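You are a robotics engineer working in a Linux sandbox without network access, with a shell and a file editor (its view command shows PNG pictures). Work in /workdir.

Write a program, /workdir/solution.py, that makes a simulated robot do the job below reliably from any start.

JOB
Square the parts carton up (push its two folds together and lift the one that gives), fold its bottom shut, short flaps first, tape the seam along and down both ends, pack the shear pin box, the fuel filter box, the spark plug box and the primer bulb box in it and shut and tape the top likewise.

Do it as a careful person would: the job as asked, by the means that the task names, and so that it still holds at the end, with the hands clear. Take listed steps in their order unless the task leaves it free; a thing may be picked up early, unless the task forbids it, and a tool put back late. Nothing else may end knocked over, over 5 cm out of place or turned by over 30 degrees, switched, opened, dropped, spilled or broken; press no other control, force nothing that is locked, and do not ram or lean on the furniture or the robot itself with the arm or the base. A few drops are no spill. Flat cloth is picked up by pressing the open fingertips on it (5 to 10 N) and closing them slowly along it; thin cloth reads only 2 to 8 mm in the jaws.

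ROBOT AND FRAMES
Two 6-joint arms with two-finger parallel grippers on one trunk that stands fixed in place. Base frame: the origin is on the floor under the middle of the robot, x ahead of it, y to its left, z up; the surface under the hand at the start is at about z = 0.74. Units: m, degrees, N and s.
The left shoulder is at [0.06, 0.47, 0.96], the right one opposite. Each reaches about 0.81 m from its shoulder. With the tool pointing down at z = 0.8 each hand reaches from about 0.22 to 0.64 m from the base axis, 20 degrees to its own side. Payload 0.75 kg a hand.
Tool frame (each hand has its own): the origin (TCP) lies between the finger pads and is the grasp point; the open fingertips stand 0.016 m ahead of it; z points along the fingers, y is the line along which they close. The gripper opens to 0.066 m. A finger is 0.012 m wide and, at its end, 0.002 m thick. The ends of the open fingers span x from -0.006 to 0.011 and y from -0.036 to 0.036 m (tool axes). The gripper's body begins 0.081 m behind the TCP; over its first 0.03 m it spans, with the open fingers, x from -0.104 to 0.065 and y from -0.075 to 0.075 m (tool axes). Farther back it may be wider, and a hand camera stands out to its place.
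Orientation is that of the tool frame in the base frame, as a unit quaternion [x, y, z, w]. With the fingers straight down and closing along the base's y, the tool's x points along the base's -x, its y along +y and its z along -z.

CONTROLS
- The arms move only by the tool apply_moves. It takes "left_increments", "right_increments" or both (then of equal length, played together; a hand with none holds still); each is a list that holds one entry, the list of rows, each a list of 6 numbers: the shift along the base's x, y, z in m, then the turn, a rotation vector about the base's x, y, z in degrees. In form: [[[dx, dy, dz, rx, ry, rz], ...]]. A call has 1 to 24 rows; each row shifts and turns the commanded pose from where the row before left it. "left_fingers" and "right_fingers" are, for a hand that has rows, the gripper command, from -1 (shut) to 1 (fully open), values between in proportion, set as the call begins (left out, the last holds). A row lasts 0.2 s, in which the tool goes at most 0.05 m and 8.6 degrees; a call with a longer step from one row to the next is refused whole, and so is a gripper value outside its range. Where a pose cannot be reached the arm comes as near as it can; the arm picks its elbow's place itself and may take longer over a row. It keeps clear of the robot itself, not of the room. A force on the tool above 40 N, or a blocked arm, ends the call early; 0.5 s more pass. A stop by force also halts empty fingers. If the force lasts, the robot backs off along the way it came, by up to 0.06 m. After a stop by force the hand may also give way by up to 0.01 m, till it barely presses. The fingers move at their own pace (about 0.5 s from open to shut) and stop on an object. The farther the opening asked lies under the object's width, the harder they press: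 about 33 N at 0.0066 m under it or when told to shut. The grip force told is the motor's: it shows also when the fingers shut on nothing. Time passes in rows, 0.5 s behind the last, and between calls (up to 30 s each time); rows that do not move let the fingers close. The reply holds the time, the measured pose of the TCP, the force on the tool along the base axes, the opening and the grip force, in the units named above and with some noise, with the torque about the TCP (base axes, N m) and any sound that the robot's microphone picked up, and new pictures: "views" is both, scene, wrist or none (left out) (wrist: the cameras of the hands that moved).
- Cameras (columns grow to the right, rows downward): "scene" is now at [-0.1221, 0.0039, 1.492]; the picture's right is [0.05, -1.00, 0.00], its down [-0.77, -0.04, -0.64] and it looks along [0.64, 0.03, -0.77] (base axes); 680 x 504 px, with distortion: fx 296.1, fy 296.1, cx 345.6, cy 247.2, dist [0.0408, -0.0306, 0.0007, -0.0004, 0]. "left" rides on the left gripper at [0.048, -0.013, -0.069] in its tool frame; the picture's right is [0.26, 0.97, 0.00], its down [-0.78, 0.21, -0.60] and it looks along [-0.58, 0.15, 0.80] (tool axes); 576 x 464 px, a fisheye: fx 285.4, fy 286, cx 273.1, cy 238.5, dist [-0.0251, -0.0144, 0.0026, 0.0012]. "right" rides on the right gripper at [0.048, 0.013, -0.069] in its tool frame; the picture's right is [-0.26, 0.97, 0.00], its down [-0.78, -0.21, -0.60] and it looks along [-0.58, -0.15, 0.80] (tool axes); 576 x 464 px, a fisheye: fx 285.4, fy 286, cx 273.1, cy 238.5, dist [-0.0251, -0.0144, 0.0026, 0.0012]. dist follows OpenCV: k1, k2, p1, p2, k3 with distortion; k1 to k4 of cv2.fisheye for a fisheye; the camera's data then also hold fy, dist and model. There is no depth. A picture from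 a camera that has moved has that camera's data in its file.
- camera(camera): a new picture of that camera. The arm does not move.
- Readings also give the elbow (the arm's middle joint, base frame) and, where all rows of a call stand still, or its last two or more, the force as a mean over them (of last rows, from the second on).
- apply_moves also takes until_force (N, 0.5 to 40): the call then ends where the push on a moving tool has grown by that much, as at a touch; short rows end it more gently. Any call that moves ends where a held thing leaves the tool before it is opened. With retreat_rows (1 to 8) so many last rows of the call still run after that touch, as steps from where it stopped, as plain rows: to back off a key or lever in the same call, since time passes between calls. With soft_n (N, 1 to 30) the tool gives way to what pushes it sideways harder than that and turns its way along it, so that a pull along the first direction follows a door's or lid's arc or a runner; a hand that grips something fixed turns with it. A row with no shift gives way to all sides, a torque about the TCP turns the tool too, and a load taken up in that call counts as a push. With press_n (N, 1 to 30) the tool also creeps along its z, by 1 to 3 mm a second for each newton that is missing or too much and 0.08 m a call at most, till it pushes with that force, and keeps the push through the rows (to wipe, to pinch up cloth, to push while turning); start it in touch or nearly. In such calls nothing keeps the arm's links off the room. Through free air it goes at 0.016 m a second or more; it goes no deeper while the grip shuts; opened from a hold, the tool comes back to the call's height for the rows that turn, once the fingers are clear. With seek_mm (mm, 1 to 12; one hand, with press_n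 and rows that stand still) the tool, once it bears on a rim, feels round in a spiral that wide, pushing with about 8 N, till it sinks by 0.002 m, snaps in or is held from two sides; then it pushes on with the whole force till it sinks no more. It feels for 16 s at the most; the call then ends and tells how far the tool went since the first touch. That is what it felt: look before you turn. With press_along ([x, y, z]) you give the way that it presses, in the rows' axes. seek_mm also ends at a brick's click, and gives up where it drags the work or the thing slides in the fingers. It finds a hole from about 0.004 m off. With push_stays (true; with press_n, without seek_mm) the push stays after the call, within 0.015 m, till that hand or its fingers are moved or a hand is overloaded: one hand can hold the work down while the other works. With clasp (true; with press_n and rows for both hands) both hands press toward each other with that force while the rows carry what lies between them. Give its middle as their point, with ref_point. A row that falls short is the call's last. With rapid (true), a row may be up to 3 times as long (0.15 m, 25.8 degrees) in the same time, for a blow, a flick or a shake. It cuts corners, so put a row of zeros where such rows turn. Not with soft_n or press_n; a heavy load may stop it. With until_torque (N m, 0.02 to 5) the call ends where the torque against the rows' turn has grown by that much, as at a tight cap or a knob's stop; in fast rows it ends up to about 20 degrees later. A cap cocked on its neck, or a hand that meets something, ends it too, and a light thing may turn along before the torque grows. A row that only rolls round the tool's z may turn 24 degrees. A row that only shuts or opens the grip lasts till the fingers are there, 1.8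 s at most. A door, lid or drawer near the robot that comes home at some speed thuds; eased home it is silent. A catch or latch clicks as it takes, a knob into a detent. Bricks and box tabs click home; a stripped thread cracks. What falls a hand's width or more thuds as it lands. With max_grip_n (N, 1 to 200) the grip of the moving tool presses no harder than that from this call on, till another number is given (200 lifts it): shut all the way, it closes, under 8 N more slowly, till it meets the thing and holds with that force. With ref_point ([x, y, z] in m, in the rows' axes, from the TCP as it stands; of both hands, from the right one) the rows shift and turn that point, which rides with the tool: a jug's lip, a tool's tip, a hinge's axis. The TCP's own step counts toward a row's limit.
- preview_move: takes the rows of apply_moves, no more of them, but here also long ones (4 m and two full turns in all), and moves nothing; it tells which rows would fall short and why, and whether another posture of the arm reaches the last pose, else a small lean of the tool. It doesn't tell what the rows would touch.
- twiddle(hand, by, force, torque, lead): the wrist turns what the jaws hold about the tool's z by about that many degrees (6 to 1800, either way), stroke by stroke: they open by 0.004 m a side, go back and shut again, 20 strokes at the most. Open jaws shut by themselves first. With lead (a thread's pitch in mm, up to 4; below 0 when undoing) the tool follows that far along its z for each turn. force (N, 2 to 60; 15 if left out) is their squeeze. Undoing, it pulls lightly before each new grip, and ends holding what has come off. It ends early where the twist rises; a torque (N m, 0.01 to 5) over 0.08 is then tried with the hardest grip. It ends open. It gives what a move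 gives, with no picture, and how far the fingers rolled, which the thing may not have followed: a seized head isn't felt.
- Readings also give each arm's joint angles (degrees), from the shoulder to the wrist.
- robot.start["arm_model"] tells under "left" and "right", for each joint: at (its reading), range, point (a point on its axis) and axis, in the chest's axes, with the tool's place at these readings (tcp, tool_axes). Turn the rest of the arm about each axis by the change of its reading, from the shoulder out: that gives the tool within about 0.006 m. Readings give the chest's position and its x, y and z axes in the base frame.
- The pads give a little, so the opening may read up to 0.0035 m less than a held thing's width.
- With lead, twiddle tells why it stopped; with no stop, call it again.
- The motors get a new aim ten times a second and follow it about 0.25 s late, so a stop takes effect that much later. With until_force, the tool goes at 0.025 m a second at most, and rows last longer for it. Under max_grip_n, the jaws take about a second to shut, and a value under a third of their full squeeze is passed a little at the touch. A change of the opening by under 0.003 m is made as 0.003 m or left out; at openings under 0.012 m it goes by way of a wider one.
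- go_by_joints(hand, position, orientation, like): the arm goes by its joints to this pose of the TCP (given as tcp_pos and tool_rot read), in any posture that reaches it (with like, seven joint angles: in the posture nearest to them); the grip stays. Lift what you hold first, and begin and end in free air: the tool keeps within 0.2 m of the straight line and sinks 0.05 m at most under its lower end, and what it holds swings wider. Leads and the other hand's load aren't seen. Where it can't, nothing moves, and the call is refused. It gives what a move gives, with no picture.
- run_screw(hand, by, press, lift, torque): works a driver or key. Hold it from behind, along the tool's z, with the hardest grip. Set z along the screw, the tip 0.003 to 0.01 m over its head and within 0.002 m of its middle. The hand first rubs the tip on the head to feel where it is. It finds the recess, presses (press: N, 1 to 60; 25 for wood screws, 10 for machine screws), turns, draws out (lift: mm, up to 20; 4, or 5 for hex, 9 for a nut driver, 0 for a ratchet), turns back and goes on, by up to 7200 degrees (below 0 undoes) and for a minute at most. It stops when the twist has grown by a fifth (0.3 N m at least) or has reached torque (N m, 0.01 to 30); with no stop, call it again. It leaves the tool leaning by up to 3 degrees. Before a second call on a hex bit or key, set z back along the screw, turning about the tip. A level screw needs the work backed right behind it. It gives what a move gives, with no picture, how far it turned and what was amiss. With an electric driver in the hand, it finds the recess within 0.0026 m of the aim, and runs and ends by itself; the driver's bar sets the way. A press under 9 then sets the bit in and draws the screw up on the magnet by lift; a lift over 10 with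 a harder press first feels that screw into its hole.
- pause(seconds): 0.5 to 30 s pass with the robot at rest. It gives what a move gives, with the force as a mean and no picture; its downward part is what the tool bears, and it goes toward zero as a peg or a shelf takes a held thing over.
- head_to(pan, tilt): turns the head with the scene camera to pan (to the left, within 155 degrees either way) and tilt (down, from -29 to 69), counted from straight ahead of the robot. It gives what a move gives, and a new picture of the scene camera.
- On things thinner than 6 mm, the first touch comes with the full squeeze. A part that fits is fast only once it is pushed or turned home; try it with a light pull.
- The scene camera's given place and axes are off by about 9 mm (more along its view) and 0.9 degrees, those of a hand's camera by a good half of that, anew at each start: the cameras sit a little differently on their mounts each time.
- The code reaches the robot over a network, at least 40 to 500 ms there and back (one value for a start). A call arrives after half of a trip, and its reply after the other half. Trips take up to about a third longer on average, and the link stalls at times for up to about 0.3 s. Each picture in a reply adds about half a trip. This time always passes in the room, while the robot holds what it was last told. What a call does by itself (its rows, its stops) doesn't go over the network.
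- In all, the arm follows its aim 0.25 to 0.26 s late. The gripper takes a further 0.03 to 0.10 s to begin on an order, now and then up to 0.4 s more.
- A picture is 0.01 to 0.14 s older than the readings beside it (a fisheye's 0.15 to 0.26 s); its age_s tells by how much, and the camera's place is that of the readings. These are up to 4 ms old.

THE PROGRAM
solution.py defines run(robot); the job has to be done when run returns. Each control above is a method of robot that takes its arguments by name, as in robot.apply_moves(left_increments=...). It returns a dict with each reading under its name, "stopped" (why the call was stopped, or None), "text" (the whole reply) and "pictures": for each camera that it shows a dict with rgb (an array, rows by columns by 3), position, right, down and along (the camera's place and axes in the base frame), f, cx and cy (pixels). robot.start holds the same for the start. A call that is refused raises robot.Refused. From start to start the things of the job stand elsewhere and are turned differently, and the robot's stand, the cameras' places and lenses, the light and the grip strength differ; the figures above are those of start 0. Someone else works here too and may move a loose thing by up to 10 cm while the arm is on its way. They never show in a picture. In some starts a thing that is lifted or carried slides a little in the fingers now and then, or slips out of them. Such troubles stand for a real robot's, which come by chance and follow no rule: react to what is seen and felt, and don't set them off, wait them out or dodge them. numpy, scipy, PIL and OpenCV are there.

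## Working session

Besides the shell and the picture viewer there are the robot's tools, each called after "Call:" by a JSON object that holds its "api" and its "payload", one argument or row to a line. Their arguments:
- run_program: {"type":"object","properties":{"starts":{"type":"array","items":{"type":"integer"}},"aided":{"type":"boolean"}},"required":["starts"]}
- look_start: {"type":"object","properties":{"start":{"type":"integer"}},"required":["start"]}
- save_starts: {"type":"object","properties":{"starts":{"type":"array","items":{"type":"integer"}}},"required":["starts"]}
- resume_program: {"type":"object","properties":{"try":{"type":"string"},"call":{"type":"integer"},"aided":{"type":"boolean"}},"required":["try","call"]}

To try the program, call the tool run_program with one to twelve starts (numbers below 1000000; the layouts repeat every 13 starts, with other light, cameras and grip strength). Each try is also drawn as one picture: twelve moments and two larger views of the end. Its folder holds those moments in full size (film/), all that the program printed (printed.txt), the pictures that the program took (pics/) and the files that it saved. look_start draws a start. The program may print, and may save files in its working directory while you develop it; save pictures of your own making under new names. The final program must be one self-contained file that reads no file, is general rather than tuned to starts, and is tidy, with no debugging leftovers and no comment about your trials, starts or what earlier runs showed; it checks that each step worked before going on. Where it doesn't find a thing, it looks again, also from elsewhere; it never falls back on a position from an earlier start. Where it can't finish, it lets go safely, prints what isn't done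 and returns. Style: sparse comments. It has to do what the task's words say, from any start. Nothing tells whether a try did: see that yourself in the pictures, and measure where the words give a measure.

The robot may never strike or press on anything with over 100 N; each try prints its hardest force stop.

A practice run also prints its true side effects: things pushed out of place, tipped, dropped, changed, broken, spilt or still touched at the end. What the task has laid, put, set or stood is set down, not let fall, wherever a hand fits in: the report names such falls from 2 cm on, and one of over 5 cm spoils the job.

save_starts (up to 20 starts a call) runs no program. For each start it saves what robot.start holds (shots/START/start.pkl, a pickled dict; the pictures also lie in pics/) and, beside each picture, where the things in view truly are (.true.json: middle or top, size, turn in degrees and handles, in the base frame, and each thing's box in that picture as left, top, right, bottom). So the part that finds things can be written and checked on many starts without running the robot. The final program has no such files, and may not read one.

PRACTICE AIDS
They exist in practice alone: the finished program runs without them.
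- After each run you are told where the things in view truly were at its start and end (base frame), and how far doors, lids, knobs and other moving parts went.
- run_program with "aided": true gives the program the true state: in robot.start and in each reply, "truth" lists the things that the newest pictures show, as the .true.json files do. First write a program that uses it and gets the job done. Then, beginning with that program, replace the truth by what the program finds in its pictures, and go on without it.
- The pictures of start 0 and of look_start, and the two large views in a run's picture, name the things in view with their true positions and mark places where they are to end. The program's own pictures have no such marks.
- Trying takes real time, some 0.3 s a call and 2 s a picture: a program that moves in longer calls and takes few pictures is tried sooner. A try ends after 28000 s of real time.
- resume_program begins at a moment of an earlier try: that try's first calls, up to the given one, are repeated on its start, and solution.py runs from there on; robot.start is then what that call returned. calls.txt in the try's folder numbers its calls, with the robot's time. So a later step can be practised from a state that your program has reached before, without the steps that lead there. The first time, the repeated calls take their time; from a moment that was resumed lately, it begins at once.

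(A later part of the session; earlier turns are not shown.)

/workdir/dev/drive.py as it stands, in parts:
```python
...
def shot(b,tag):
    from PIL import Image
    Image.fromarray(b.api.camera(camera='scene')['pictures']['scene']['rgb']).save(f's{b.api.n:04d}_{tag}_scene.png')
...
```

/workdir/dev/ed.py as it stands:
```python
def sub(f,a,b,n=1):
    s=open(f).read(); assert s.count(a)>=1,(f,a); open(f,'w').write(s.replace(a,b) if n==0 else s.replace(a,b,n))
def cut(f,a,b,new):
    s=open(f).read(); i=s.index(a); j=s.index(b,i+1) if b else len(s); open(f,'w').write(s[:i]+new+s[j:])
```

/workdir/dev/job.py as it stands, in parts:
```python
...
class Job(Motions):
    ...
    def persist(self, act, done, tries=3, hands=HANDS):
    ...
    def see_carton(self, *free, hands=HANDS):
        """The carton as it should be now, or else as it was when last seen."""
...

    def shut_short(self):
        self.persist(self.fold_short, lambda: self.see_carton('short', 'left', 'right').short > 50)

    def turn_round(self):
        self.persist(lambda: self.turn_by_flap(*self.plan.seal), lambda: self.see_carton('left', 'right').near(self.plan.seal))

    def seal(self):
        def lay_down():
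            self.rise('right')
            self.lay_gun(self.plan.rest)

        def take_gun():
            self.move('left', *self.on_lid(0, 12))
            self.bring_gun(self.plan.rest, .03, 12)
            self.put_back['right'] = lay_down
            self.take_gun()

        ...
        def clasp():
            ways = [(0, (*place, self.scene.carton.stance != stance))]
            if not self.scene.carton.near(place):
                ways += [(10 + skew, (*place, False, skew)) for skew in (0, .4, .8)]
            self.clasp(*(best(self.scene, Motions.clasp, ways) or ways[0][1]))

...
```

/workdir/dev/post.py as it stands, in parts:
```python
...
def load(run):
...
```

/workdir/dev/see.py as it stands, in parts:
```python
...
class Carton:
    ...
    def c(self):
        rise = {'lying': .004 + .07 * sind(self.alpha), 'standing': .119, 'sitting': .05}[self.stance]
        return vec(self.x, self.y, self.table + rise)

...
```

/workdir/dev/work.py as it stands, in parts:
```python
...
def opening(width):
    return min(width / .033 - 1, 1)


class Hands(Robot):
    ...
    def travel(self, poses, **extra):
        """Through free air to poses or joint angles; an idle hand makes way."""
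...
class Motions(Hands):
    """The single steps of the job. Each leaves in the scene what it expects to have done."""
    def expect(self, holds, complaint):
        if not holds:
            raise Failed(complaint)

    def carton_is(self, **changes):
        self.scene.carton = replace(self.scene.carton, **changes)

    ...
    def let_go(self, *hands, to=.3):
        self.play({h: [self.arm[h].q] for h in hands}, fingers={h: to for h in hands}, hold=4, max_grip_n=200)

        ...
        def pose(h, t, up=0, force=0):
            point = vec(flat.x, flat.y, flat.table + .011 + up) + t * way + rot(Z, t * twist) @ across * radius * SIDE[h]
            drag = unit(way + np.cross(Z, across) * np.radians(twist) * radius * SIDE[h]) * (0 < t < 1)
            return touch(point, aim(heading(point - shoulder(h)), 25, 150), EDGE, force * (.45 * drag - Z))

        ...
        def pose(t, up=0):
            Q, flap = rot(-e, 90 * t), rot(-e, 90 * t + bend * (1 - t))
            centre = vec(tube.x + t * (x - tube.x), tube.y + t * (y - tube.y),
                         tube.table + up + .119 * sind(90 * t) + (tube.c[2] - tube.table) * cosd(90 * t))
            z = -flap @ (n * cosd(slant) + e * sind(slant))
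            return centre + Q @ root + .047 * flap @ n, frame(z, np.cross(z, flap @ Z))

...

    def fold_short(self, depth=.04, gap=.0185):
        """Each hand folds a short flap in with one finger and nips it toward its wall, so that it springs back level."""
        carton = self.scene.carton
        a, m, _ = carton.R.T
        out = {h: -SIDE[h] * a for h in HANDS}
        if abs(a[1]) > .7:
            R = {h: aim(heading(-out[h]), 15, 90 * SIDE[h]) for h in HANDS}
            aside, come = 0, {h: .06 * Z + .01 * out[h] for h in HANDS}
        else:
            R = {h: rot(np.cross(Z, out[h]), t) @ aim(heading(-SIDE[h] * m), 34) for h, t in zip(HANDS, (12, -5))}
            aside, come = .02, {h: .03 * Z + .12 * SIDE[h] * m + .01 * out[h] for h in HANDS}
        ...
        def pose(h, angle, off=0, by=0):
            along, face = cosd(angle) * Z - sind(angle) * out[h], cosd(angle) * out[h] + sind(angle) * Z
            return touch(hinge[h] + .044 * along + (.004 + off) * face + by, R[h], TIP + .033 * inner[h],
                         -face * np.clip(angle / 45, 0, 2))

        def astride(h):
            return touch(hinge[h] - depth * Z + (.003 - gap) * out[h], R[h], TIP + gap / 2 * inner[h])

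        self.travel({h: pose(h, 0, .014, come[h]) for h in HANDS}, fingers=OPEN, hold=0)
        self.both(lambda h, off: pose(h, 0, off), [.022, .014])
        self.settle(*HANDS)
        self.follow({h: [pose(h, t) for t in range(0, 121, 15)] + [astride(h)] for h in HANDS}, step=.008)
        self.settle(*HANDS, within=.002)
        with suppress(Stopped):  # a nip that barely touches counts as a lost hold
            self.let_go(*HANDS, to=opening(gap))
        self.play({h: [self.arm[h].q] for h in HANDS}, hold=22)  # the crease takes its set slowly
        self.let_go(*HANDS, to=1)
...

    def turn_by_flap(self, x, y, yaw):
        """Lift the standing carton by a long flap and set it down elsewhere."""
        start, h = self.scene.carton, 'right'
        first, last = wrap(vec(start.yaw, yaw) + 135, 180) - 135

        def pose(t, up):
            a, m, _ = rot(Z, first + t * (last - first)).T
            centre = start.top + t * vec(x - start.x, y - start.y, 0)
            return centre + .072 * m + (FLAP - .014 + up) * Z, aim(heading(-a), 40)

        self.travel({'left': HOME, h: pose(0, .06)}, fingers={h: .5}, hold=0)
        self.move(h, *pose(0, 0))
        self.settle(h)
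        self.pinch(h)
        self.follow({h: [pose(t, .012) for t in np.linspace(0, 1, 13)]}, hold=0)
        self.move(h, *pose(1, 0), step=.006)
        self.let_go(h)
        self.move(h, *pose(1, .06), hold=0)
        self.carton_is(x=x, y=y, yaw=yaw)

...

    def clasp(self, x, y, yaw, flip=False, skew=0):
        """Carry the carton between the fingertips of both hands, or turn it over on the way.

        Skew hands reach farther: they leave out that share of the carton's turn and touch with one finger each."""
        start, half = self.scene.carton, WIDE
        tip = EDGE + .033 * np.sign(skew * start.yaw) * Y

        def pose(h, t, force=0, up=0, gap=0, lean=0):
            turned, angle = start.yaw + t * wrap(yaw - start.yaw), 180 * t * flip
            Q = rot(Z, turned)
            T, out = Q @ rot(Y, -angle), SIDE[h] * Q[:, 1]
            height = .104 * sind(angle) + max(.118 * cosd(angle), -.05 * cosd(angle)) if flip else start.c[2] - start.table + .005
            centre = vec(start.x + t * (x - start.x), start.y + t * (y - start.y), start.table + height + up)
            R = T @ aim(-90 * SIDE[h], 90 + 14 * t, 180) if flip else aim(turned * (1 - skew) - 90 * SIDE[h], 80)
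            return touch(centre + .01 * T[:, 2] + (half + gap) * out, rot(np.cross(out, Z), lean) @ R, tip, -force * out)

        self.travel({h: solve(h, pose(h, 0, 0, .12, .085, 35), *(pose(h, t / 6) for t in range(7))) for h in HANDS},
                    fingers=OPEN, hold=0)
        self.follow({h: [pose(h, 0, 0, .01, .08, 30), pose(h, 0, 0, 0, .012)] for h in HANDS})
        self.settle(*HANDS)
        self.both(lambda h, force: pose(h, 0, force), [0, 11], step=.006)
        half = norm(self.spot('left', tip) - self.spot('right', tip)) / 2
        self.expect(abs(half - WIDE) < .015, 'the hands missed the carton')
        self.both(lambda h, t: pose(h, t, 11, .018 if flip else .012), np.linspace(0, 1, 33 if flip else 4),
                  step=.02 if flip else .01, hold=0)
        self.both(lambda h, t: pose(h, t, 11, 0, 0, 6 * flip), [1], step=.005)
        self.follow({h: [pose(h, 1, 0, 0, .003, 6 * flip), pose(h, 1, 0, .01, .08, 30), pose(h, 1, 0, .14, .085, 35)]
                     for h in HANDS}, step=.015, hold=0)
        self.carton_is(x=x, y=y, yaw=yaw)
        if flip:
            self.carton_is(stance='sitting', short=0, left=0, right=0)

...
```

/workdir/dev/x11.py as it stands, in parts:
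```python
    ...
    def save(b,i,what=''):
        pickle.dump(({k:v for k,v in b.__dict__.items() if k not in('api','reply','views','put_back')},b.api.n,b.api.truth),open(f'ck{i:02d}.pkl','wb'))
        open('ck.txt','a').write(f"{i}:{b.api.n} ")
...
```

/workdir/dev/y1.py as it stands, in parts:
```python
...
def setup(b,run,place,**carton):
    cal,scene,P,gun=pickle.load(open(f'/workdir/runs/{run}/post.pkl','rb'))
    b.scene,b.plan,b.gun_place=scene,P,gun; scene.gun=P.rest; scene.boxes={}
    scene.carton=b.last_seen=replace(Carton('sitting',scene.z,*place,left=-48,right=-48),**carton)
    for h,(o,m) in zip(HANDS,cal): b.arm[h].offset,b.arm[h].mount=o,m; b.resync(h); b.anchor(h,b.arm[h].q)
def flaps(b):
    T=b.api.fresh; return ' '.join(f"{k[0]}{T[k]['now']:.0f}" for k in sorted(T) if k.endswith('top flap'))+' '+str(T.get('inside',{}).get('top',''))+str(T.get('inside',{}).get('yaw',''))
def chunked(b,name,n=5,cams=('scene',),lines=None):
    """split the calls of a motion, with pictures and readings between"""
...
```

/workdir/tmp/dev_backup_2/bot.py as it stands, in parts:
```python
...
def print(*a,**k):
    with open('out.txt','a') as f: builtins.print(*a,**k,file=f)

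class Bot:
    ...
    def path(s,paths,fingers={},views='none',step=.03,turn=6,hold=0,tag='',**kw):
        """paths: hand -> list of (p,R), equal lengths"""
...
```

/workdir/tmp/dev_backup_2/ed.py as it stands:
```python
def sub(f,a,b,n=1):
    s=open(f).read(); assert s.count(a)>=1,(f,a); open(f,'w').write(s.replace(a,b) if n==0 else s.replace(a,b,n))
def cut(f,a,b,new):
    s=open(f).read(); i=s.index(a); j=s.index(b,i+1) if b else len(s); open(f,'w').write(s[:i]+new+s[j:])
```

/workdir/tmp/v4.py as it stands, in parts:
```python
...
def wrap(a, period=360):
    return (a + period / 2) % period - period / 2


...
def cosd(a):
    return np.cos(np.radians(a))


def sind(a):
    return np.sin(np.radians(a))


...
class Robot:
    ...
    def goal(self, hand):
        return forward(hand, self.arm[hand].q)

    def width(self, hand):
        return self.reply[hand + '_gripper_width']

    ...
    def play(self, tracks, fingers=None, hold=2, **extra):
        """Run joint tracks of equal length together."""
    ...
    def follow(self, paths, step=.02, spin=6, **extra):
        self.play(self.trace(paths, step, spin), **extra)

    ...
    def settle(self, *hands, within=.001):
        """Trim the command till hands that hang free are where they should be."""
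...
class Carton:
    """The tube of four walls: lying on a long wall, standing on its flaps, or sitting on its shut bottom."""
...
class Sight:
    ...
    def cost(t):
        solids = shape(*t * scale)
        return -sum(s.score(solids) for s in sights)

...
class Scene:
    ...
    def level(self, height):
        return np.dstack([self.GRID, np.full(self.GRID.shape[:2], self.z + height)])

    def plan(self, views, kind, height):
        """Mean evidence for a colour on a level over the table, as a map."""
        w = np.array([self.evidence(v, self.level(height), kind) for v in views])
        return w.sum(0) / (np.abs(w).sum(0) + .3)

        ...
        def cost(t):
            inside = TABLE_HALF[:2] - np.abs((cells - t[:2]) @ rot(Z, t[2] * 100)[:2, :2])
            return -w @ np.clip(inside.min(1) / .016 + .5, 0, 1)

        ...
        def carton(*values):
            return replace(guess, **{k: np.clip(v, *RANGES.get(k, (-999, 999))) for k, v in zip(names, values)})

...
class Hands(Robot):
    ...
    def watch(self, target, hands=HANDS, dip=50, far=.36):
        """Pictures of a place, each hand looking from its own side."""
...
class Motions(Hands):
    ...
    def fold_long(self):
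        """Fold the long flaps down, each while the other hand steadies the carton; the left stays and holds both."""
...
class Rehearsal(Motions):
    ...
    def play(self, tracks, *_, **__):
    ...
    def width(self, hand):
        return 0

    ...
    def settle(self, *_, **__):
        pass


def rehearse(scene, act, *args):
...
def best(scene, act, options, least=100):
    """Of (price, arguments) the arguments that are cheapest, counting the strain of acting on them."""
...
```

View /workdir/tmp/m.png

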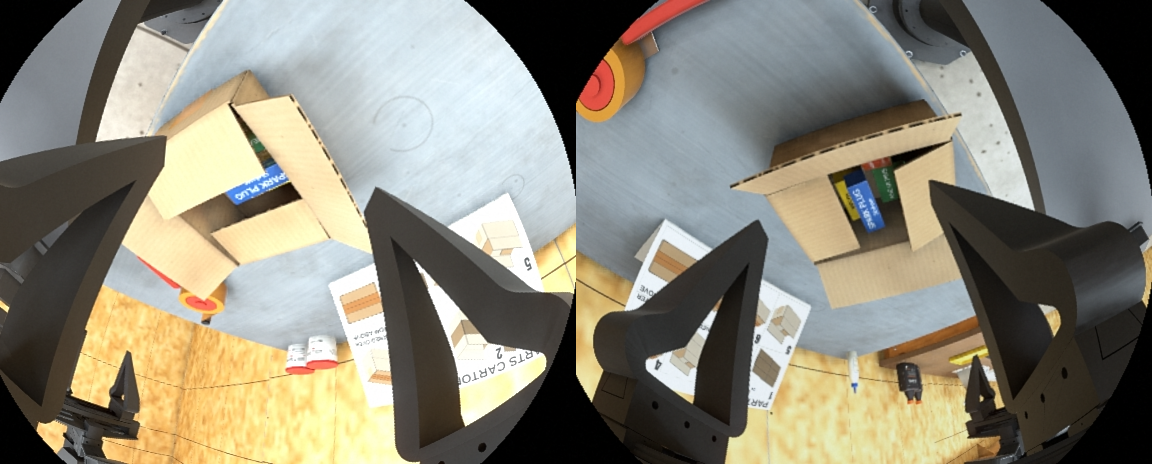

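```bash
cd /workdir && mkdir -p tmp/v4src && cp dev/{core,see,work,plan,job}.py tmp/v4src/ && python3 - <<'E'
import sys; sys.path.insert(0,'dev')
from ed import *
W='dev/work.py'; J='dev/job.py'
sub(W,'''    def fold_short(self, depth=.04, gap=.0185):
        """Each hand folds a short flap in with one finger and nips it toward its wall, so that it springs back level."""
''','''    def fold_short(self, hands=HANDS, depth=.04, gap=.0185):
        """Each hand folds a short flap in with one finger and nips it toward its wall, so that it springs back level.

        Returns the hands whose flap has met something on its way."""
''')
cut(W,"        self.travel({h: pose(h, 0, .014, come[h]) for h in HANDS}","    def turn_by_flap",'''        self.travel({h: pose(h, 0, .014, come[h]) for h in hands}, fingers={h: 1 for h in hands}, hold=0)
        self.follow({h: [pose(h, 0, .022), pose(h, 0, .014)] for h in hands})
        self.settle(*hands)
        self.follow({h: [pose(h, t) for t in range(0, 121, 15)] + [astride(h)] for h in hands}, step=.008)
        down = [h for h in hands if self.pose(h)[0][2] < self.goal(h)[0][2] + .012]
        if down:
            self.settle(*down, within=.002)
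            with suppress(Stopped):  # a nip that barely touches counts as a lost hold
                self.let_go(*down, to=opening(gap))
            self.play({h: [self.arm[h].q] for h in down}, hold=22)  # the crease takes its set slowly
        blocked = [h for h in hands if self.width(h) > gap + .004]
        self.let_go(*hands, to=1)
        self.follow({h: [pose(h, t) for t in (120, 105, 90, 70)] for h in hands}, step=.008, hold=0)
        self.follow({h: [pose(h, 70, 0, come[h] + .04 * Z)] for h in hands}, hold=0)
        self.carton_is(short=90)
        return blocked

''')
sub(W,'''    def clasp(self, x, y, yaw, flip=False, skew=0):
        """Carry the carton between the fingertips of both hands, or turn it over on the way.
''','''    def clasp(self, x, y, yaw, flip=False, skew=0, rock=0):
        """Carry the carton between the fingertips of both hands; on the way they may turn it over, or rock its far end up.
''')
sub(W,"turned, angle = start.yaw + t * wrap(yaw - start.yaw), 180 * t * flip\n","turned, angle = start.yaw + t * wrap(yaw - start.yaw), 180 * t * flip + rock * min(3 * t, 3 - 3 * t, 1)\n")
sub(W,"            height = .104 * sind(angle) + max(.118 * cosd(angle), -.05 * cosd(angle)) if flip else start.c[2] - start.table + .005\n",
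"            height = .104 * abs(sind(angle)) + (max(.118 * cosd(angle), -.05 * cosd(angle)) if flip\n                                                else (start.c[2] - start.table) * cosd(angle) + .005)\n")
sub(W,"R = T @ aim(-90 * SIDE[h], 90 + 14 * t, 180) if flip else aim(turned * (1 - skew) - 90 * SIDE[h], 80)","R = T @ (aim(-90 * SIDE[h], 90 + 14 * t, 180) if flip else aim(-turned * skew - 90 * SIDE[h], 80))")
sub(W,"np.linspace(0, 1, 33 if flip else 4)","np.linspace(0, 1, 33 if flip else 25 if rock else 4)")
cut(J,"    def shut_short(self):","    def turn_round",'''    def shut_short(self):
        def fold():
            nonlocal blocked
            if not blocked or self.scene.carton.stance != 'sitting':
                blocked = self.fold_short()
                return self.expect(not blocked, 'a short flap is blocked')
            h, *other = blocked
            ways = [(-rock / 10, (*self.plan.seal, False, 0, -SIDE[h] * rock)) for rock in (50, 42, 34)]
            self.clasp(*(best(self.scene, Motions.clasp, ways) or ways[-1][1]))  # the boxes slide from under that flap
            self.see_carton('short', 'left', 'right')
            blocked = other + self.fold_short([h])

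        blocked = []
        self.persist(fold, lambda: self.see_carton('short', 'left', 'right').short > 50 and not blocked, 6)

''')
sub(J,'''                blocked = self.fold_short()
                return self.expect(not blocked, 'a short flap is blocked')
''','''                blocked = self.fold_short()
                return
''')
E
cat > tmp/p4.py <<'E'
import sys,glob; sys.path.insert(0,'dev')
from post import *
for run in ('110_start1027','110_start1033','110_start1030'):
    cal,scene,P,gun=pickle.load(open(f'runs/{run}/post.pkl','rb')); B=copy(P.bare); B.gun=P.rest
    B.carton=Carton('sitting',scene.z,*P.seal,left=-48,right=-48,short=90)
    for rock in (0,34,42,50,60,-34,-42,-50,-60):
        t=rehearse(B,Motions.clasp,*P.seal,False,0,rock); print(run[-4:],rock,f"{t.cost():.2f} "+','.join(f'{k[:3]}{v:.1f}' for k,v in t.strain.items() if v>.25),end=' | ')
    print()
E
python3 tmp/p4.py
```

```text
1027 0 0.00  | 1027 34 0.16 lim0.4 | 1027 42 0.00  | 1027 50 0.00  | 1027 60 0.00  | 1027 -34 0.00  | 1027 -42 0.00  | 1027 -50 0.00  | 1027 -60 0.00  | 
1033 0 1.73 lea0.5,tab0.5,edg1.1 | 1033 34 1.92 lea0.5,tab0.5,lim0.4,edg1.1 | 1033 42 1.73 lea0.5,tab0.5,edg1.1 | 1033 50 1.73 lea0.5,tab0.5,edg1.1 | 1033 60 1.73 lea0.5,tab0.5,edg1.1 | 1033 -34 1.73 lea0.5,tab0.5,edg1.1 | 1033 -42 1.73 lea0.5,tab0.5,edg1.1 | 1033 -50 1.73 lea0.5,tab0.5,edg1.1 | 1033 -60 1.73 lea0.5,tab0.5,edg1.1 | 
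1030 0 0.34 tab0.6 | 1030 34 0.41 tab0.6,lim0.3 | 1030 42 0.34 tab0.6 | 1030 50 0.34 tab0.6 | 1030 60 0.34 tab0.6 | 1030 -34 0.34 tab0.6 | 1030 -42 0.34 tab0.6 | 1030 -50 0.34 tab0.6 | 1030 -60 0.34 tab0.6 | 
```

```bash
cd /workdir && python3 - <<'E'
import sys; sys.path.insert(0,'dev')
from ed import *
J='dev/job.py'
cut(J,"    def shut_short(self):","    def turn_round",'''    def shut_short(self):
        def fold():
            nonlocal blocked
            if blocked and self.scene.carton.stance == 'sitting':
                h, *other = blocked
                self.clasp(*self.plan.seal, rock=-50 * SIDE[h])  # the boxes slide out from under that flap
                self.see_carton('short', 'left', 'right')
                blocked = other + self.fold_short([h])
            else:
                blocked = self.fold_short()

        blocked = []
        self.persist(fold, lambda: self.see_carton('short', 'left', 'right').short > 50 and not blocked, 6)

''')
E
cat >> dev/y1.py <<'E'
def boxes(b,tag):
    vs=b.watch(b.scene.carton.c,['left'],74,.3); Image.fromarray(vs[0].rgb).save(f'top{b.api.n:04d}.png'); T=b.api.fresh; C=b.scene.carton; i=T.get('inside')
    log(tag,flaps(b),*[f"{n[:5]}{((np.array(T[n]['centre'])-(i['top'] if i else C.c))@C.R*1e3).round().astype(int)}t{T[n].get('tilt')}" for n in BOXES if n in T])
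def b1027(b):
    setup(b,'110_start1027',(.383,-.052,-21.4)); FILM[:]=['sitting','clasp']; VERB[0]=1
    chunked(b,'clasp',8,('scene',),lambda f:'linspace' in ''.join(open(f.filename).readlines()[f.lineno-1:f.lineno]))
    b.shut_short(); boxes(b,'after'); b.see_carton('left','right'); b.fold_long(); b.see_carton(hands=['right']); shot(b,'end')
E
echo '{"pre":"import y1; y1.b1027(b)","stop":0}' > dev/cfg.json
```

```text
(no output)
```

Call:
{"api": "resume_program", "payload": {
  "try": "110_start1027",
  "call": 545,
  "aided": true
}}

```text
start 1027: the program ran to its end; ended at 1594 s after 192 calls; force stops 0; side effects: parcel back top is still touched; parcel front top is still touched; picture: runs/113_start1027/film.png
truly, at the start (base frame, m): shear pin box middle [0.334, -0.263, 0.752], turned -90.0 degrees; parts carton inside top [0.304, 0.028, 0.813], turned -89.0 degrees; fuel filter box middle [0.548, 0.179, 0.758], turned 134.0 degrees; spark plug box middle [0.325, 0.206, 0.753], turned 172.0 degrees; primer bulb box middle [0.612, -0.16, 0.756], turned -104.0 degrees; parts carton left wall middle [0.346, 0.059, 0.748], turned to 2.0 degrees (shut 90.0, open 0.0); parts carton back wall middle [0.348, -0.111, 0.751], turned to 178.0 degrees (shut 90.0, open 0.0); parts carton left bottom flap middle [0.266, 0.058, 0.748], turned to 0.0 degrees (shut 90.0, open 0.0); parts carton back bottom flap middle [0.264, -0.112, 0.751], turned to 0.0 degrees (shut 90.0, open 0.0); parts carton back top flap middle [0.431, -0.11, 0.751], turned to 0.0 degrees (shut 90.0, open 0.0); parts carton left top flap middle [0.426, 0.06, 0.748], turned to 0.0 degrees (shut 90.0, open 0.0); parts carton front bottom flap middle [0.262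, 0.028, 0.742], turned to 0.0 degrees (shut 90.0, open 0.0); parts carton front top flap middle [0.43, 0.03, 0.742], turned to 0.0 degrees (shut 90.0, open 0.0); red tape gun middle [0.445, -0.406, 0.769], turned 10.0 degrees
truly, at the end (base frame, m): parts carton middle [0.399, 0.016, 0.79], turned -21.0 degrees; shear pin box middle [0.384, -0.028, 0.755], turned -114.0 degrees; fuel filter box middle [0.447, -0.056, 0.765], turned 66.0 degrees; primer bulb box middle [0.416, -0.118, 0.765], turned -23.0 degrees; parts carton left top flap middle [0.309, -0.027, 0.828], turned to 99.2 degrees (shut 90.0, open 0.0); parts carton front top flap middle [0.386, -0.017, 0.838], turned to 90.6 degrees (shut 90.0, open 0.0); parts carton back top flap middle [0.357, -0.084, 0.838], turned to 90.8 degrees (shut 90.0, open 0.0); parts carton left wall middle [0.277, -0.013, 0.79], turned to 91.1 degrees (shut 90.0, open 0.0); parts carton right top flap middle [0.434, -0.074, 0.831], turned to 95.1 degrees (shut 90.0, open 0.0); parts carton back wall middle [0.344, -0.117, 0.79], turned to 88.9 degrees (shut 90.0, open 0.0); parts carton back bottom flap middle [0.357, -0.084, 0.742], turned to 90.0 degrees (shut 90.0, open 0.0); parts carton right bottom flap middle [0.433, -0.074, 0.745], turned to 89.7 degrees (shut 90.0, open 0.0); red tape gun middle [0.454, -0.408, 0.769], turned -31.0 degrees
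truly, parts that move: parts carton left wall turns from 90 (shut) to 0 (open) degrees: 2 at the start, 2 to 91.2 on the way, 91.1 at the end; parts carton back wall turns from 90 (shut) to 0 (open) degrees: 178 at the start, 88.8 to 178 on the way, 88.9 at the end; parts carton left bottom flap turns from 90 (shut) to 0 (open) degrees: 0 at the start, 0 to 90 on the way, 89.8 at the end; parts carton back bottom flap turns from 90 (shut) to 0 (open) degrees: 0 at the start, 0 to 90.4 on the way, 90 at the end; parts carton back top flap turns from 90 (shut) to 0 (open) degrees: 0 at the start, -49.6 to 90.8 on the way, 90.8 at the end; parts carton left top flap turns from 90 (shut) to 0 (open) degrees: 0 at the start, -1.2 to 163 on the way, 99.2 at the end; parts carton front bottom flap turns from 90 (shut) to 0 (open) degrees: 0 at the start, 0 to 90.4 on the way, 90 at the end; parts carton front top flap turns from 90 (shut) to 0 (open) degrees: 0 at the start, -50.8 to 90.6 on the way, 90.6 at the end
```

```bash
cd /workdir; R=$(ls -d runs/* | tail -1); echo $R; cut -c1-170 $R/out.txt; ls $R | grep png | tr '\n' ' '
```

```text
runs/113_start1027
  !! call 12 stopped in row 5 (right hand): the held thing left the tool; the commanded pose is now the measured one
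      [12] c:17<let_go:191 |r q40,37,90,32,23,-58 e2,2,4 F-3,-2,5 w18.5 
   [21] fit sit (379,-59,-18.8) a90 s86 l-49 r-46 d(-4,-7,2.6) q0.96 | a91 s65/95 l-51/-50
   > [21] not yet: it does not come out right
[31] 642  l[ 0 73 -2] F[ 2 11 -8] w66/0 r[  2 -70   3] F[  3  -8 -10] w66/0 b-50 f-51 l65 r95 [0.361, -0.051, 0.79]-19.0
[33] 642  l[ 1 73 26] F[-13  14   3] w66/0 r[  2 -70  26] F[ -1 -14  -8] w66/0 b-50 f-51 l65 r95 [0.344, -0.044, 0.826]-19.0
[35] 642  l[ 2 77 30] F[-14  15   3] w66/0 r[  4 -67  32] F[  7 -10 -10] w66/0 b-49 f-51 l65 r94 [0.342, -0.041, 0.834]-20.0
[37] 642  l[ 3 79 15] F[13 11 -9] w66/0 r[  1 -65  19] F[  3 -12   2] w66/0 b-49 f-51 l65 r94 [0.354, -0.042, 0.809]-21.0
[39] 642  l[  2  81 -19] F[ 3 11  0] w66/0 r[ -4 -63 -16] F[ -1 -12   4] w66/0 b-49 f-51 l65 r94 [0.372, -0.047, 0.769]-21.0
[41] 642  l[  2  82 -30] F[ 4 11 -1] w66/0 r[ -5 -62 -27] F[ -2 -16   7] w66/0 b-49 f-51 l65 r94 [0.377, -0.048, 0.758]-21.0
   [50] fit sit (380,-51,-22.6) a90 s83 l-48 r-45 d(0,-1,-0.6) q0.97 | a91 s65/94 l-51/-49
  !! call 59 stopped in row 14 (left hand): the held thing left the tool; the commanded pose is now the measured one
      [59] c:17<fold_short:373 |l q58,36,96,50,28,-99 e-1,1,-2 F-2,2,0 w18.5 
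   [72] fit sit (375,-48,-24.5) a90 s94 l-48 r-45 d(-6,4,-1.8) q0.97 | a91 s98/94 l-51/-49
   > [72] not yet: stopped in row 14 (left hand): the held thing left the tool; the commanded pose is now the measured one
[83] 642  l[-1 72 -3] F[-2 11 -7] w66/0 r[  4 -71   4] F[  0  -9 -10] w66/0 b-49 f-51 l98 r94 [0.356, -0.04, 0.789]-23.0
[85] 642  l[ 1 71 26] F[-15  12   3] w66/0 r[  7 -72  29] F[ -1 -14  -9] w66/0 b-49 f-51 l98 r94 [0.341, -0.034, 0.827]-23.0
[87] 642  l[ 4 71 32] F[ 5 12 -5] w66/0 r[ 13 -72  35] F[ -1 -17   2] w66/0 b-49 f-51 l98 r94 [0.341, -0.034, 0.837]-23.0
[89] 642  l[ 3 73 16] F[12 10 -8] w66/0 r[ 13 -71  22] F[  3 -10   2] w66/1 b-49 f-51 l98 r94 [0.353, -0.039, 0.811]-22.0
[91] 642  l[  3  72 -18] F[ 2 12  0] w66/0 r[  9 -72 -15] F[  0 -15   6] w66/1 b-49 f-51 l98 r94 [0.371, -0.045, 0.769]-22.0
[93] 642  l[  2  72 -29] F[ 4 11  0] w66/1 r[  9 -72 -26] F[ -1 -15   6] w66/1 b-49 f-51 l98 r94 [0.375, -0.047, 0.757]-21.0
   [102] fit sit (380,-50,-22.4) a90 s87 l-48 r-46 d(0,-0,-0.4) q0.97 | a91 s98/94 l-51/-49
  !! call 109 stopped in row 18 (left hand): the held thing left the tool; the commanded pose is now the measured one
      [109] c:17<fold_short:373 |l q58,35,97,50,28,-99 e-1,1,-2 F-2,2,0 w18.5 
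   [122] fit sit (372,-47,-24.4) a90 s90 l-48 r-45 d(-8,3,-2.0) q0.97 | a91 s99/94 l-51/-49
   > [122] not yet: stopped in row 18 (left hand): the held thing left the tool; the commanded pose is now the measured one
[133] 642  l[ 1 73 -2] F[-2  9 -7] w66/1 r[  3 -71   3] F[  0  -8 -10] w66/0 b-49 f-51 l99 r94 [0.353, -0.039, 0.788]-23.0
[135] 642  l[ 3 72 26] F[-13  12   2] w66/0 r[  7 -72  28] F[  0 -12  -7] w66/0 b-49 f-51 l98 r94 [0.337, -0.032, 0.825]-23.0
[137] 642  l[ 5 72 30] F[ 5 13 -4] w66/0 r[ 14 -71  34] F[ -1 -18   0] w66/0 b-49 f-51 l98 r94 [0.338, -0.034, 0.835]-22.0
[139] 642  l[ 6 74 15] F[ 4 12 -8] w66/0 r[ 13 -70  20] F[  4 -10   3] w66/1 b-49 f-51 l98 r94 [0.351, -0.037, 0.809]-22.0
[141] 642  l[  7  73 -18] F[ 4 12  0] w66/0 r[ 11 -71 -17] F[  0 -14   5] w66/1 b-49 f-51 l98 r94 [0.371, -0.045, 0.767]-21.0
[143] 642  l[  6  74 -29] F[ 3 13  0] w66/0 r[ 11 -71 -27] F[ -1 -16   6] w66/1 b-49 f-51 l98 r94 [0.376, -0.047, 0.756]-21.0
   [152] fit sit (381,-50,-22.0) a90 s92 l-48 r-45 d(1,-0,0.0) q0.97 | a91 s98/94 l-51/-49
   [168] fit sit (382,-50,-22.5) a90 s92 l-48 r-46 d(1,1,-0.5) q0.97 | a91 s99/94 l-51/-49
after b-49 f-51 l99 r94 [0.377, -0.046, 0.748]-22.0 shear[ 1 25  8]t0 fuel [70 22 17]t0 prime[ 64 -46  17]t90
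   [176] fit sit (382,-49,-22.6) a90 s92 l-48 r-46 d(-0,0,-0.1) q0.97 | a91 s99/94 l-51/-49
   [191] fit sit (377,-49,-22.3) a90 s92 l90 r90 d(-4,1,0.3) q0.98 | a91 s99/95 l91/91
c0031_scene.png c0033_scene.png c0035_scene.png c0037_scene.png c0039_scene.png c0041_scene.png c0083_scene.png c0085_scene.png c0087_scene.png c0089_scene.png c0091_scene.png c0093_scene.png c0133_scene.png c0135_scene.png c0137_scene.png c0139_scene.png c0141_scene.png c0143_scene.png film.png s0013_c_scene.png s0060_c_scene.png s0110_c_scene.png s0192_end_scene.png top0172.png 
```

```bash
cd /workdir && python3 - <<'E'
import sys; sys.path.insert(0,'dev')
from ed import *
W='dev/work.py'
sub(W,'''            with suppress(Stopped):  # a nip that barely touches counts as a lost hold
                self.let_go(*down, to=opening(gap))
            self.play({h: [self.arm[h].q] for h in down}, hold=22)  # the crease takes its set slowly
''','''            with suppress(Stopped):  # a nip that barely touches counts as a lost hold
                self.let_go(*down, to=opening(gap))
            for _ in range(2):  # the crease takes its set slowly
                with suppress(Stopped):
                    self.play({h: [self.arm[h].q] for h in down}, hold=12)
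''')
E
cat >> dev/y1.py <<'E'
def a1033(b,n=6):
    setup(b,'110_start1033',(.411,.003,-20.5),short=89); VERB[0]=1
    chunked(b,'fold_long',n,('scene',),lambda f:'travel' not in [g.function for g in inspect.stack(0)[1:8]]); b.fold_long(); b.see_carton(hands=['right'])
E
echo '{"pre":"import y1; y1.a1033(b)","stop":0}' > dev/cfg.json
```

```text
(no output)
```

Call:
{"api": "resume_program", "payload": {
  "try": "110_start1033",
  "call": 612,
  "aided": true
}}

```text
start 1033: the program ran to its end; ended at 1245 s after 50 calls; force stops 0; side effects: parcel back top is still touched; parcel front top is still touched; picture: runs/114_start1033/film.png
truly, at the start (base frame, m): parts carton middle [0.427, 0.18, 0.742], turned -54.0 degrees; parts carton inside top [0.393, 0.155, 0.813], turned -54.0 degrees; fuel filter box middle [0.319, 0.352, 0.758], turned 62.0 degrees; spark plug box middle [0.252, 0.276, 0.753], turned -26.0 degrees; parts carton left wall middle [0.409, 0.204, 0.748], turned to 2.0 degrees (shut 90.0, open 0.0); parts carton left top flap middle [0.474, 0.251, 0.748], turned to 0.0 degrees (shut 90.0, open 0.0); parts carton left bottom flap middle [0.344, 0.158, 0.748], turned to 0.0 degrees (shut 90.0, open 0.0); parts carton front top flap middle [0.495, 0.229, 0.742], turned to 0.0 degrees (shut 90.0, open 0.0); parts carton front bottom flap middle [0.359, 0.131, 0.742], turned to 0.0 degrees (shut 90.0, open 0.0); leaflet middle [0.611, 0.35, 0.873], turned -58.0 degrees; parts carton back wall middle [0.508, 0.066, 0.751], turned to 178.0 degrees (shut 90.0, open 0.0); parts carton back top flap middle [0.577, 0.115, 0.751], turned to 0.0 degrees (shut 90.0, open 0.0); parts carton back bottom flap middle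 [0.44, 0.017, 0.751], turned to 0.0 degrees (shut 90.0, open 0.0)
truly, at the end (base frame, m): parts carton middle [0.423, 0.065, 0.79], turned -20.0 degrees; parts carton inside top [0.399, -0.002, 0.748], turned -20.0 degrees; fuel filter box middle [0.411, -0.035, 0.764], turned -111.0 degrees; spark plug box middle [0.402, -0.028, 0.794], turned -109.0 degrees; parts carton left top flap middle [0.339, 0.02, 0.83], turned to 96.7 degrees (shut 90.0, open 0.0); parts carton front top flap middle [0.411, 0.032, 0.838], turned to 90.6 degrees (shut 90.0, open 0.0); parts carton back top flap middle [0.391, -0.038, 0.838], turned to 90.5 degrees (shut 90.0, open 0.0); parts carton left wall middle [0.305, 0.031, 0.79], turned to 88.1 degrees (shut 90.0, open 0.0); parts carton left bottom flap middle [0.339, 0.02, 0.745], turned to 89.8 degrees (shut 90.0, open 0.0); parts carton right top flap middle [0.463, -0.026, 0.832], turned to 94.1 degrees (shut 90.0, open 0.0); parts carton back wall middle [0.379, -0.071, 0.79], turned to 91.9 degrees (shut 90.0, open 0.0); parts carton front bottom flap middle [0.411, 0.032, 0.742], turned to 90.2 degrees (shut 90.0, open 0.0); parts carton back bottom flap middle [0.391, -0.038, 0.742], turned to 90.2 degrees (shut 90.0, open 0.0); parts carton right wall middle [0.497, -0.037, 0.79], turned to 88.1 degrees (shut 90.0, open 0.0); leaflet middle [0.611, 0.35, 0.873], turned -58.0 degrees
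truly, parts that move: parts carton left wall turns from 90 (shut) to 0 (open) degrees: 2 at the start, 2 to 135 on the way, 88.1 at the end; parts carton left top flap turns from 90 (shut) to 0 (open) degrees: 0 at the start, -1.5 to 162.5 on the way, 96.7 at the end; parts carton left bottom flap turns from 90 (shut) to 0 (open) degrees: 0 at the start, 0 to 160.6 on the way, 89.8 at the end; parts carton front top flap turns from 90 (shut) to 0 (open) degrees: 0 at the start, -98.7 to 90.6 on the way, 90.6 at the end; parts carton front bottom flap turns from 90 (shut) to 0 (open) degrees: 0 at the start, -0.3 to 90.6 on the way, 90.2 at the end; parts carton back wall turns from 90 (shut) to 0 (open) degrees: 178 at the start, 45 to 178 on the way, 91.9 at the end; parts carton back top flap turns from 90 (shut) to 0 (open) degrees: 0 at the start, -93 to 90.5 on the way, 90.5 at the end; parts carton back bottom flap turns from 90 (shut) to 0 (open) degrees: 0 at the start, -14.2 to 90.5 on the way, 90.2 at the end
```

```bash
cd /workdir; R=$(ls -d runs/* | tail -1); echo $R; cut -c1-170 $R/out.txt; grep -n "def fold_long" -A30 dev/work.py | grep "self\.\(both\|follow\|move\|settle\|travel\)" | cut -c1-120
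```

```text
runs/114_start1033
[5] 424  l[ -1 153  23] F[3 0 0] w66/0 r[  -1 -157   20] F[-2 -1  0] w66/0 b-48 f-51 l97 r94 [0.403, 0.003, 0.748]-21.0
[7] 425  l[ -2 154  21] F[ 3  0 -1] w66/0 r[   0 -156   20] F[ 0  1 -2] w66/0 b-48 f-51 l97 r94 [0.403, 0.003, 0.748]-21.0
[9] 425  l[  1 155  23] F[ 6  0 -1] w66/0 r[   0 -155   23] F[ 0  0 -1] w66/0 b-48 f-51 l97 r94 [0.403, 0.003, 0.748]-21.0
[11] 425  l[  0 155  23] F[-7 -1 -1] w66/0 r[   0 -155   23] F[-1  0 -2] w66/0 b-48 f-51 l97 r94 [0.403, 0.003, 0.748]-21.0
[13] 426  l[ -1 115  28] F[ 0  1 -5] w66/0 r[   1 -115   30] F[-3 -8  3] w66/1 b-44 f-46 l97 r94 [0.404, 0.004, 0.748]-21.0
[15] 426  l[  0 105  29] F[-1  4 -5] w66/0 r[   1 -101   32] F[ -3 -11   5] w66/0 b-40 f-31 l97 r94 [0.406, 0.014, 0.748]-20.0
[17] 427  l[ 3 76 36] F[-10   3   2] w66/0 r[  0 -76  49] F[-3 -9  1] w66/0 b16 f-21 l97 r94 [0.399, -0.002, 0.75]-20.0
[19] 427  l[ 3 75 36] F[-8  4  0] w66/0 r[  1 -42  36] F[ -2 -12   4] w66/0 b51 f-13 l97 r94 [0.399, -0.002, 0.748]-20.0
[21] 427  l[ 3 76 35] F[4 1 1] w66/0 r[  2 -28   8] F[  0 -10  11] w66/0 b90 f-12 l97 r94 [0.399, -0.002, 0.748]-20.0
[23] 427  l[ 3 77 34] F[4 0 0] w66/0 r[  2 -28   8] F[ 1 -3 11] w66/0 b90 f-12 l97 r94 [0.399, -0.002, 0.748]-20.0
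[25] 429  l[-1 63 45] F[-10   4   1] w66/0 r[  2 -28   8] F[ 2 -3  9] w66/0 b90 f8 l97 r94 [0.399, -0.002, 0.748]-20.0
[27] 429  l[ 0 35 28] F[-11   7   8] w65/0 r[  2 -28   8] F[ 2 -1  8] w66/0 b90 f58 l97 r94 [0.399, -0.002, 0.748]-20.0
[29] 429  l[ 1 24 10] F[-6  1 15] w66/0 r[  2 -27   8] F[3 0 6] w66/0 b90 f91 l97 r94 [0.399, -0.002, 0.748]-20.0
[31] 429  l[ 0 24 10] F[-1  0 12] w66/0 r[  2 -27   8] F[2 0 8] w66/0 b90 f91 l97 r94 [0.399, -0.002, 0.748]-20.0
[33] 432  l[-6 25 23] F[12  0  0] w65/0 r[  2 -28   8] F[ 3 -3 10] w66/0 b90 f72 l97 r94 [0.399, -0.002, 0.748]-20.0
[35] 432  l[-36  16  22] F[10  0 -1] w66/0 r[  2 -28   8] F[ 3 -3 10] w66/0 b90 f78 l97 r94 [0.399, -0.002, 0.748]-20.0
[37] 432  l[-36  -1  24] F[ 3 -1  2] w66/0 r[  2 -28   8] F[ 1 -2  9] w66/0 b90 f74 l97 r94 [0.399, -0.002, 0.748]-20.0
[39] 433  l[-40   0  19] F[ 5 -2  1] w66/0 r[  2 -28   8] F[ 1 -1  8] w66/0 b90 f78 l97 r94 [0.399, -0.002, 0.748]-20.0
[41] 434  l[-41  -1  10] F[-1  1 16] w66/0 r[  2 -28   8] F[1 0 7] w66/0 b90 f91 l97 r94 [0.399, -0.002, 0.748]-20.0
[43] 435  l[-41  -1  10] F[ 0  0 15] w66/0 r[  1 -56  50] F[ 3  9 -4] w66/0 b90 f91 l97 r94 [0.399, -0.002, 0.748]-20.0
[45] 435  l[-41  -1  10] F[ 0  1 14] w66/0 r[   0 -157   94] F[ 4  7 -2] w66/0 b90 f91 l97 r94 [0.399, -0.002, 0.748]-20.0
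[47] 435  l[-41  -1  10] F[ 0 -1 15] w66/0 r[   0 -174  101] F[ 3  6 -3] w66/0 b90 f91 l97 r94 [0.399, -0.002, 0.748]-20.0
   [50] fit sit (406,-3,-18.5) a90 s89 l90 r90 d(-5,-6,2.0) q0.99 | a88 s97/94 l91/90
423-        self.travel({h: pose(h, 0, .09, .11) for h in HANDS}, fingers=OPEN, hold=0)
424-        self.both(lambda h, radius: pose(h, 0, radius, .08), [.022])
425-        self.settle(*HANDS)
426-        self.both(lambda h, off: pose(h, 0, .03, off), [.025], step=.007, hold=0)
427-        self.follow({'left': [pose('left', 0, .032, 0, 3 * cosd(t)) for t in (90, 45, *range(15, 91, 15))],
429-        self.follow({'left': [pose('left', 0, .04, .008), *fold('left')]}, step=.007)
432-        self.follow({'left': [self.on_lid(.024, 0, .01, 0), self.on_lid(.02, 0, .012), self.on_lid(0, 0, .012)]}, st
433-        self.settle('left', within=.002)
434-        self.move('left', *self.on_lid(0, 12), step=.006)
435-        self.follow({'right': [pose('right', 90, .048, .03), pose('right', 0, .1, .1)]}, hold=0)
```

```bash
cd /workdir
echo '{"pre":"import y1; y1.a1033(b,24)","stop":0}' > dev/cfg.json
```

```text
(no output)
```

Call:
{"api": "resume_program", "payload": {
  "try": "110_start1033",
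  "call": 612,
  "aided": true
}}

```text
start 1033: the program ran to its end; ended at 1235 s after 30 calls; force stops 0; side effects: parcel back top is still touched; parcel front top is still touched; picture: runs/115_start1033/film.png
truly, at the start (base frame, m): parts carton middle [0.427, 0.18, 0.742], turned -54.0 degrees; parts carton inside top [0.393, 0.155, 0.813], turned -54.0 degrees; fuel filter box middle [0.319, 0.352, 0.758], turned 62.0 degrees; spark plug box middle [0.252, 0.276, 0.753], turned -26.0 degrees; parts carton left wall middle [0.409, 0.204, 0.748], turned to 2.0 degrees (shut 90.0, open 0.0); parts carton left top flap middle [0.474, 0.251, 0.748], turned to 0.0 degrees (shut 90.0, open 0.0); parts carton left bottom flap middle [0.344, 0.158, 0.748], turned to 0.0 degrees (shut 90.0, open 0.0); parts carton front top flap middle [0.495, 0.229, 0.742], turned to 0.0 degrees (shut 90.0, open 0.0); parts carton front bottom flap middle [0.359, 0.131, 0.742], turned to 0.0 degrees (shut 90.0, open 0.0); leaflet middle [0.611, 0.35, 0.873], turned -58.0 degrees; parts carton back wall middle [0.508, 0.066, 0.751], turned to 178.0 degrees (shut 90.0, open 0.0); parts carton back top flap middle [0.577, 0.115, 0.751], turned to 0.0 degrees (shut 90.0, open 0.0); parts carton back bottom flap middle [0.44, 0.017, 0.751], turned to 0.0 degrees (shut 90.0, open 0.0)
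truly, at the end (base frame, m): parts carton middle [0.424, 0.066, 0.79], turned -20.0 degrees; fuel filter box middle [0.412, -0.034, 0.764], turned -111.0 degrees; spark plug box middle [0.403, -0.027, 0.794], turned -109.0 degrees; parts carton left top flap middle [0.34, 0.022, 0.83], turned to 96.7 degrees (shut 90.0, open 0.0); parts carton front top flap middle [0.412, 0.033, 0.838], turned to 90.6 degrees (shut 90.0, open 0.0); parts carton back top flap middle [0.392, -0.037, 0.838], turned to 90.5 degrees (shut 90.0, open 0.0); parts carton left wall middle [0.306, 0.033, 0.79], turned to 88.1 degrees (shut 90.0, open 0.0); parts carton right top flap middle [0.464, -0.025, 0.832], turned to 94.1 degrees (shut 90.0, open 0.0); parts carton back wall middle [0.38, -0.07, 0.79], turned to 91.9 degrees (shut 90.0, open 0.0); parts carton front bottom flap middle [0.412, 0.033, 0.742], turned to 90.2 degrees (shut 90.0, open 0.0); parts carton right bottom flap middle [0.464, -0.025, 0.746], turned to 89.9 degrees (shut 90.0, open 0.0); parts carton right wall middle [0.498, -0.036, 0.79], turned to 88.1 degrees (shut 90.0, open 0.0); leaflet middle [0.611, 0.35, 0.873], turned -58.0 degrees
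truly, parts that move: parts carton left wall turns from 90 (shut) to 0 (open) degrees: 2 at the start, 2 to 88.1 on the way, 88.1 at the end; parts carton left top flap turns from 90 (shut) to 0 (open) degrees: 0 at the start, 0 to 96.8 on the way, 96.7 at the end; parts carton left bottom flap turns from 90 (shut) to 0 (open) degrees: 0 at the start, 0 to 0 on the way, 0 at the end; parts carton front top flap turns from 90 (shut) to 0 (open) degrees: 0 at the start, -50.8 to 90.6 on the way, 90.6 at the end; parts carton front bottom flap turns from 90 (shut) to 0 (open) degrees: 0 at the start, 0 to 90.3 on the way, 90.2 at the end; parts carton back wall turns from 90 (shut) to 0 (open) degrees: 178 at the start, 91.9 to 178 on the way, 91.9 at the end; parts carton back top flap turns from 90 (shut) to 0 (open) degrees: 0 at the start, -47.7 to 90.5 on the way, 90.5 at the end; parts carton back bottom flap turns from 90 (shut) to 0 (open) degrees: 0 at the start, 0 to 0 on the way, 0 at the end
```

```bash
cd /workdir; R=$(ls -d runs/* | tail -1); echo $R; cut -c1-170 $R/out.txt; cut -d' ' -f1,2,4 $R/calls.txt | tail -45 | tr '\n' ';'
```

```text
runs/115_start1033
[5] 424  l[ -1 154  22] F[ 7  0 -1] w66/0 r[  -1 -157   20] F[-2 -2 -1] w66/0 b-48 f-51 l97 r94 [0.403, 0.003, 0.748]-21.0
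[7] 425  l[ -2 155  21] F[-4 -1 -2] w66/0 r[  -1 -156   21] F[ 1 -1 -1] w66/0 b-48 f-51 l97 r94 [0.403, 0.003, 0.748]-21.0
[9] 425  l[  0 155  23] F[ 1  0 -1] w66/0 r[   1 -155   23] F[2 1 0] w66/0 b-48 f-51 l97 r94 [0.403, 0.003, 0.748]-21.0
[11] 425  l[  0 155  23] F[ 1  1 -1] w66/0 r[  -1 -156   22] F[-2 -3  0] w66/0 b-48 f-51 l97 r94 [0.403, 0.003, 0.748]-21.0
[13] 426  l[  1 105  31] F[-1  2 -5] w66/0 r[   2 -101   33] F[ -2 -11   6] w66/0 b-40 f-29 l97 r94 [0.407, 0.013, 0.748]-20.0
[15] 427  l[ 3 77 37] F[-2  2  1] w66/0 r[  3 -29   8] F[ 0 -6 10] w66/0 b90 f-9 l97 r94 [0.4, -0.001, 0.748]-20.0
[17] 429  l[ 1 24 10] F[-1  0 12] w66/0 r[  3 -29   8] F[ 1 -2  8] w66/0 b90 f91 l97 r94 [0.4, -0.001, 0.748]-20.0
[19] 432  l[-35   0  24] F[3 0 1] w66/0 r[  3 -28   8] F[ 2 -3  9] w66/0 b90 f73 l97 r94 [0.4, -0.001, 0.748]-20.0
[21] 433  l[-39   0  21] F[0 1 2] w66/0 r[  3 -28   8] F[ 3 -2  9] w66/0 b90 f77 l97 r94 [0.4, -0.001, 0.748]-20.0
[23] 433  l[-39   0  20] F[2 0 2] w66/1 r[  3 -28   8] F[ 1 -1  9] w66/0 b90 f78 l97 r94 [0.4, -0.001, 0.748]-20.0
[25] 434  l[-41   0  10] F[-2  0 17] w66/0 r[  3 -28   8] F[2 0 7] w66/0 b90 f91 l97 r94 [0.4, -0.001, 0.748]-20.0
[27] 435  l[-40   1  10] F[ 1  0 16] w66/0 r[   0 -175  101] F[ 4  7 -2] w66/0 b90 f91 l97 r94 [0.4, -0.001, 0.748]-20.0
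   [30] fit sit (406,-2,-18.7) a90 s89 l90 r90 d(-5,-5,1.8) q0.99 | a88 s97/94 l91/90
598 1157.5 apply_moves;599 1159.0 apply_moves;600 1164.3 apply_moves;601 1165.8 apply_moves;602 1167.3 apply_moves;603 1168.8 apply_moves;604 1171.2 apply_moves;605 1177.0 apply_moves;606 1179.9 apply_moves;607 1182.4 apply_moves;608 1184.5 apply_moves;609 1187.8 apply_moves;610 1189.0 pause;611 1189.2 camera;612 1189.5 camera;613 1190.5 go_by_joints;614 1191.4 go_by_joints;615 1194.5 apply_moves;616 1196.4 apply_moves;617 1196.6 camera;618 1198.5 apply_moves;619 1198.6 camera;620 1200.4 apply_moves;621 1200.6 camera;622 1202.3 apply_moves;623 1202.5 camera;624 1205.3 apply_moves;625 1205.5 camera;626 1210.7 apply_moves;627 1210.9 camera;628 1215.7 apply_moves;629 1215.8 camera;630 1220.4 apply_moves;631 1220.6 camera;632 1222.3 apply_moves;633 1222.5 camera;634 1224.3 apply_moves;635 1224.5 camera;636 1226.7 apply_moves;637 1226.8 camera;638 1230.4 apply_moves;639 1230.6 camera;640 1233.6 apply_moves;641 1234.8 pause;642 1234.9 camera;
```

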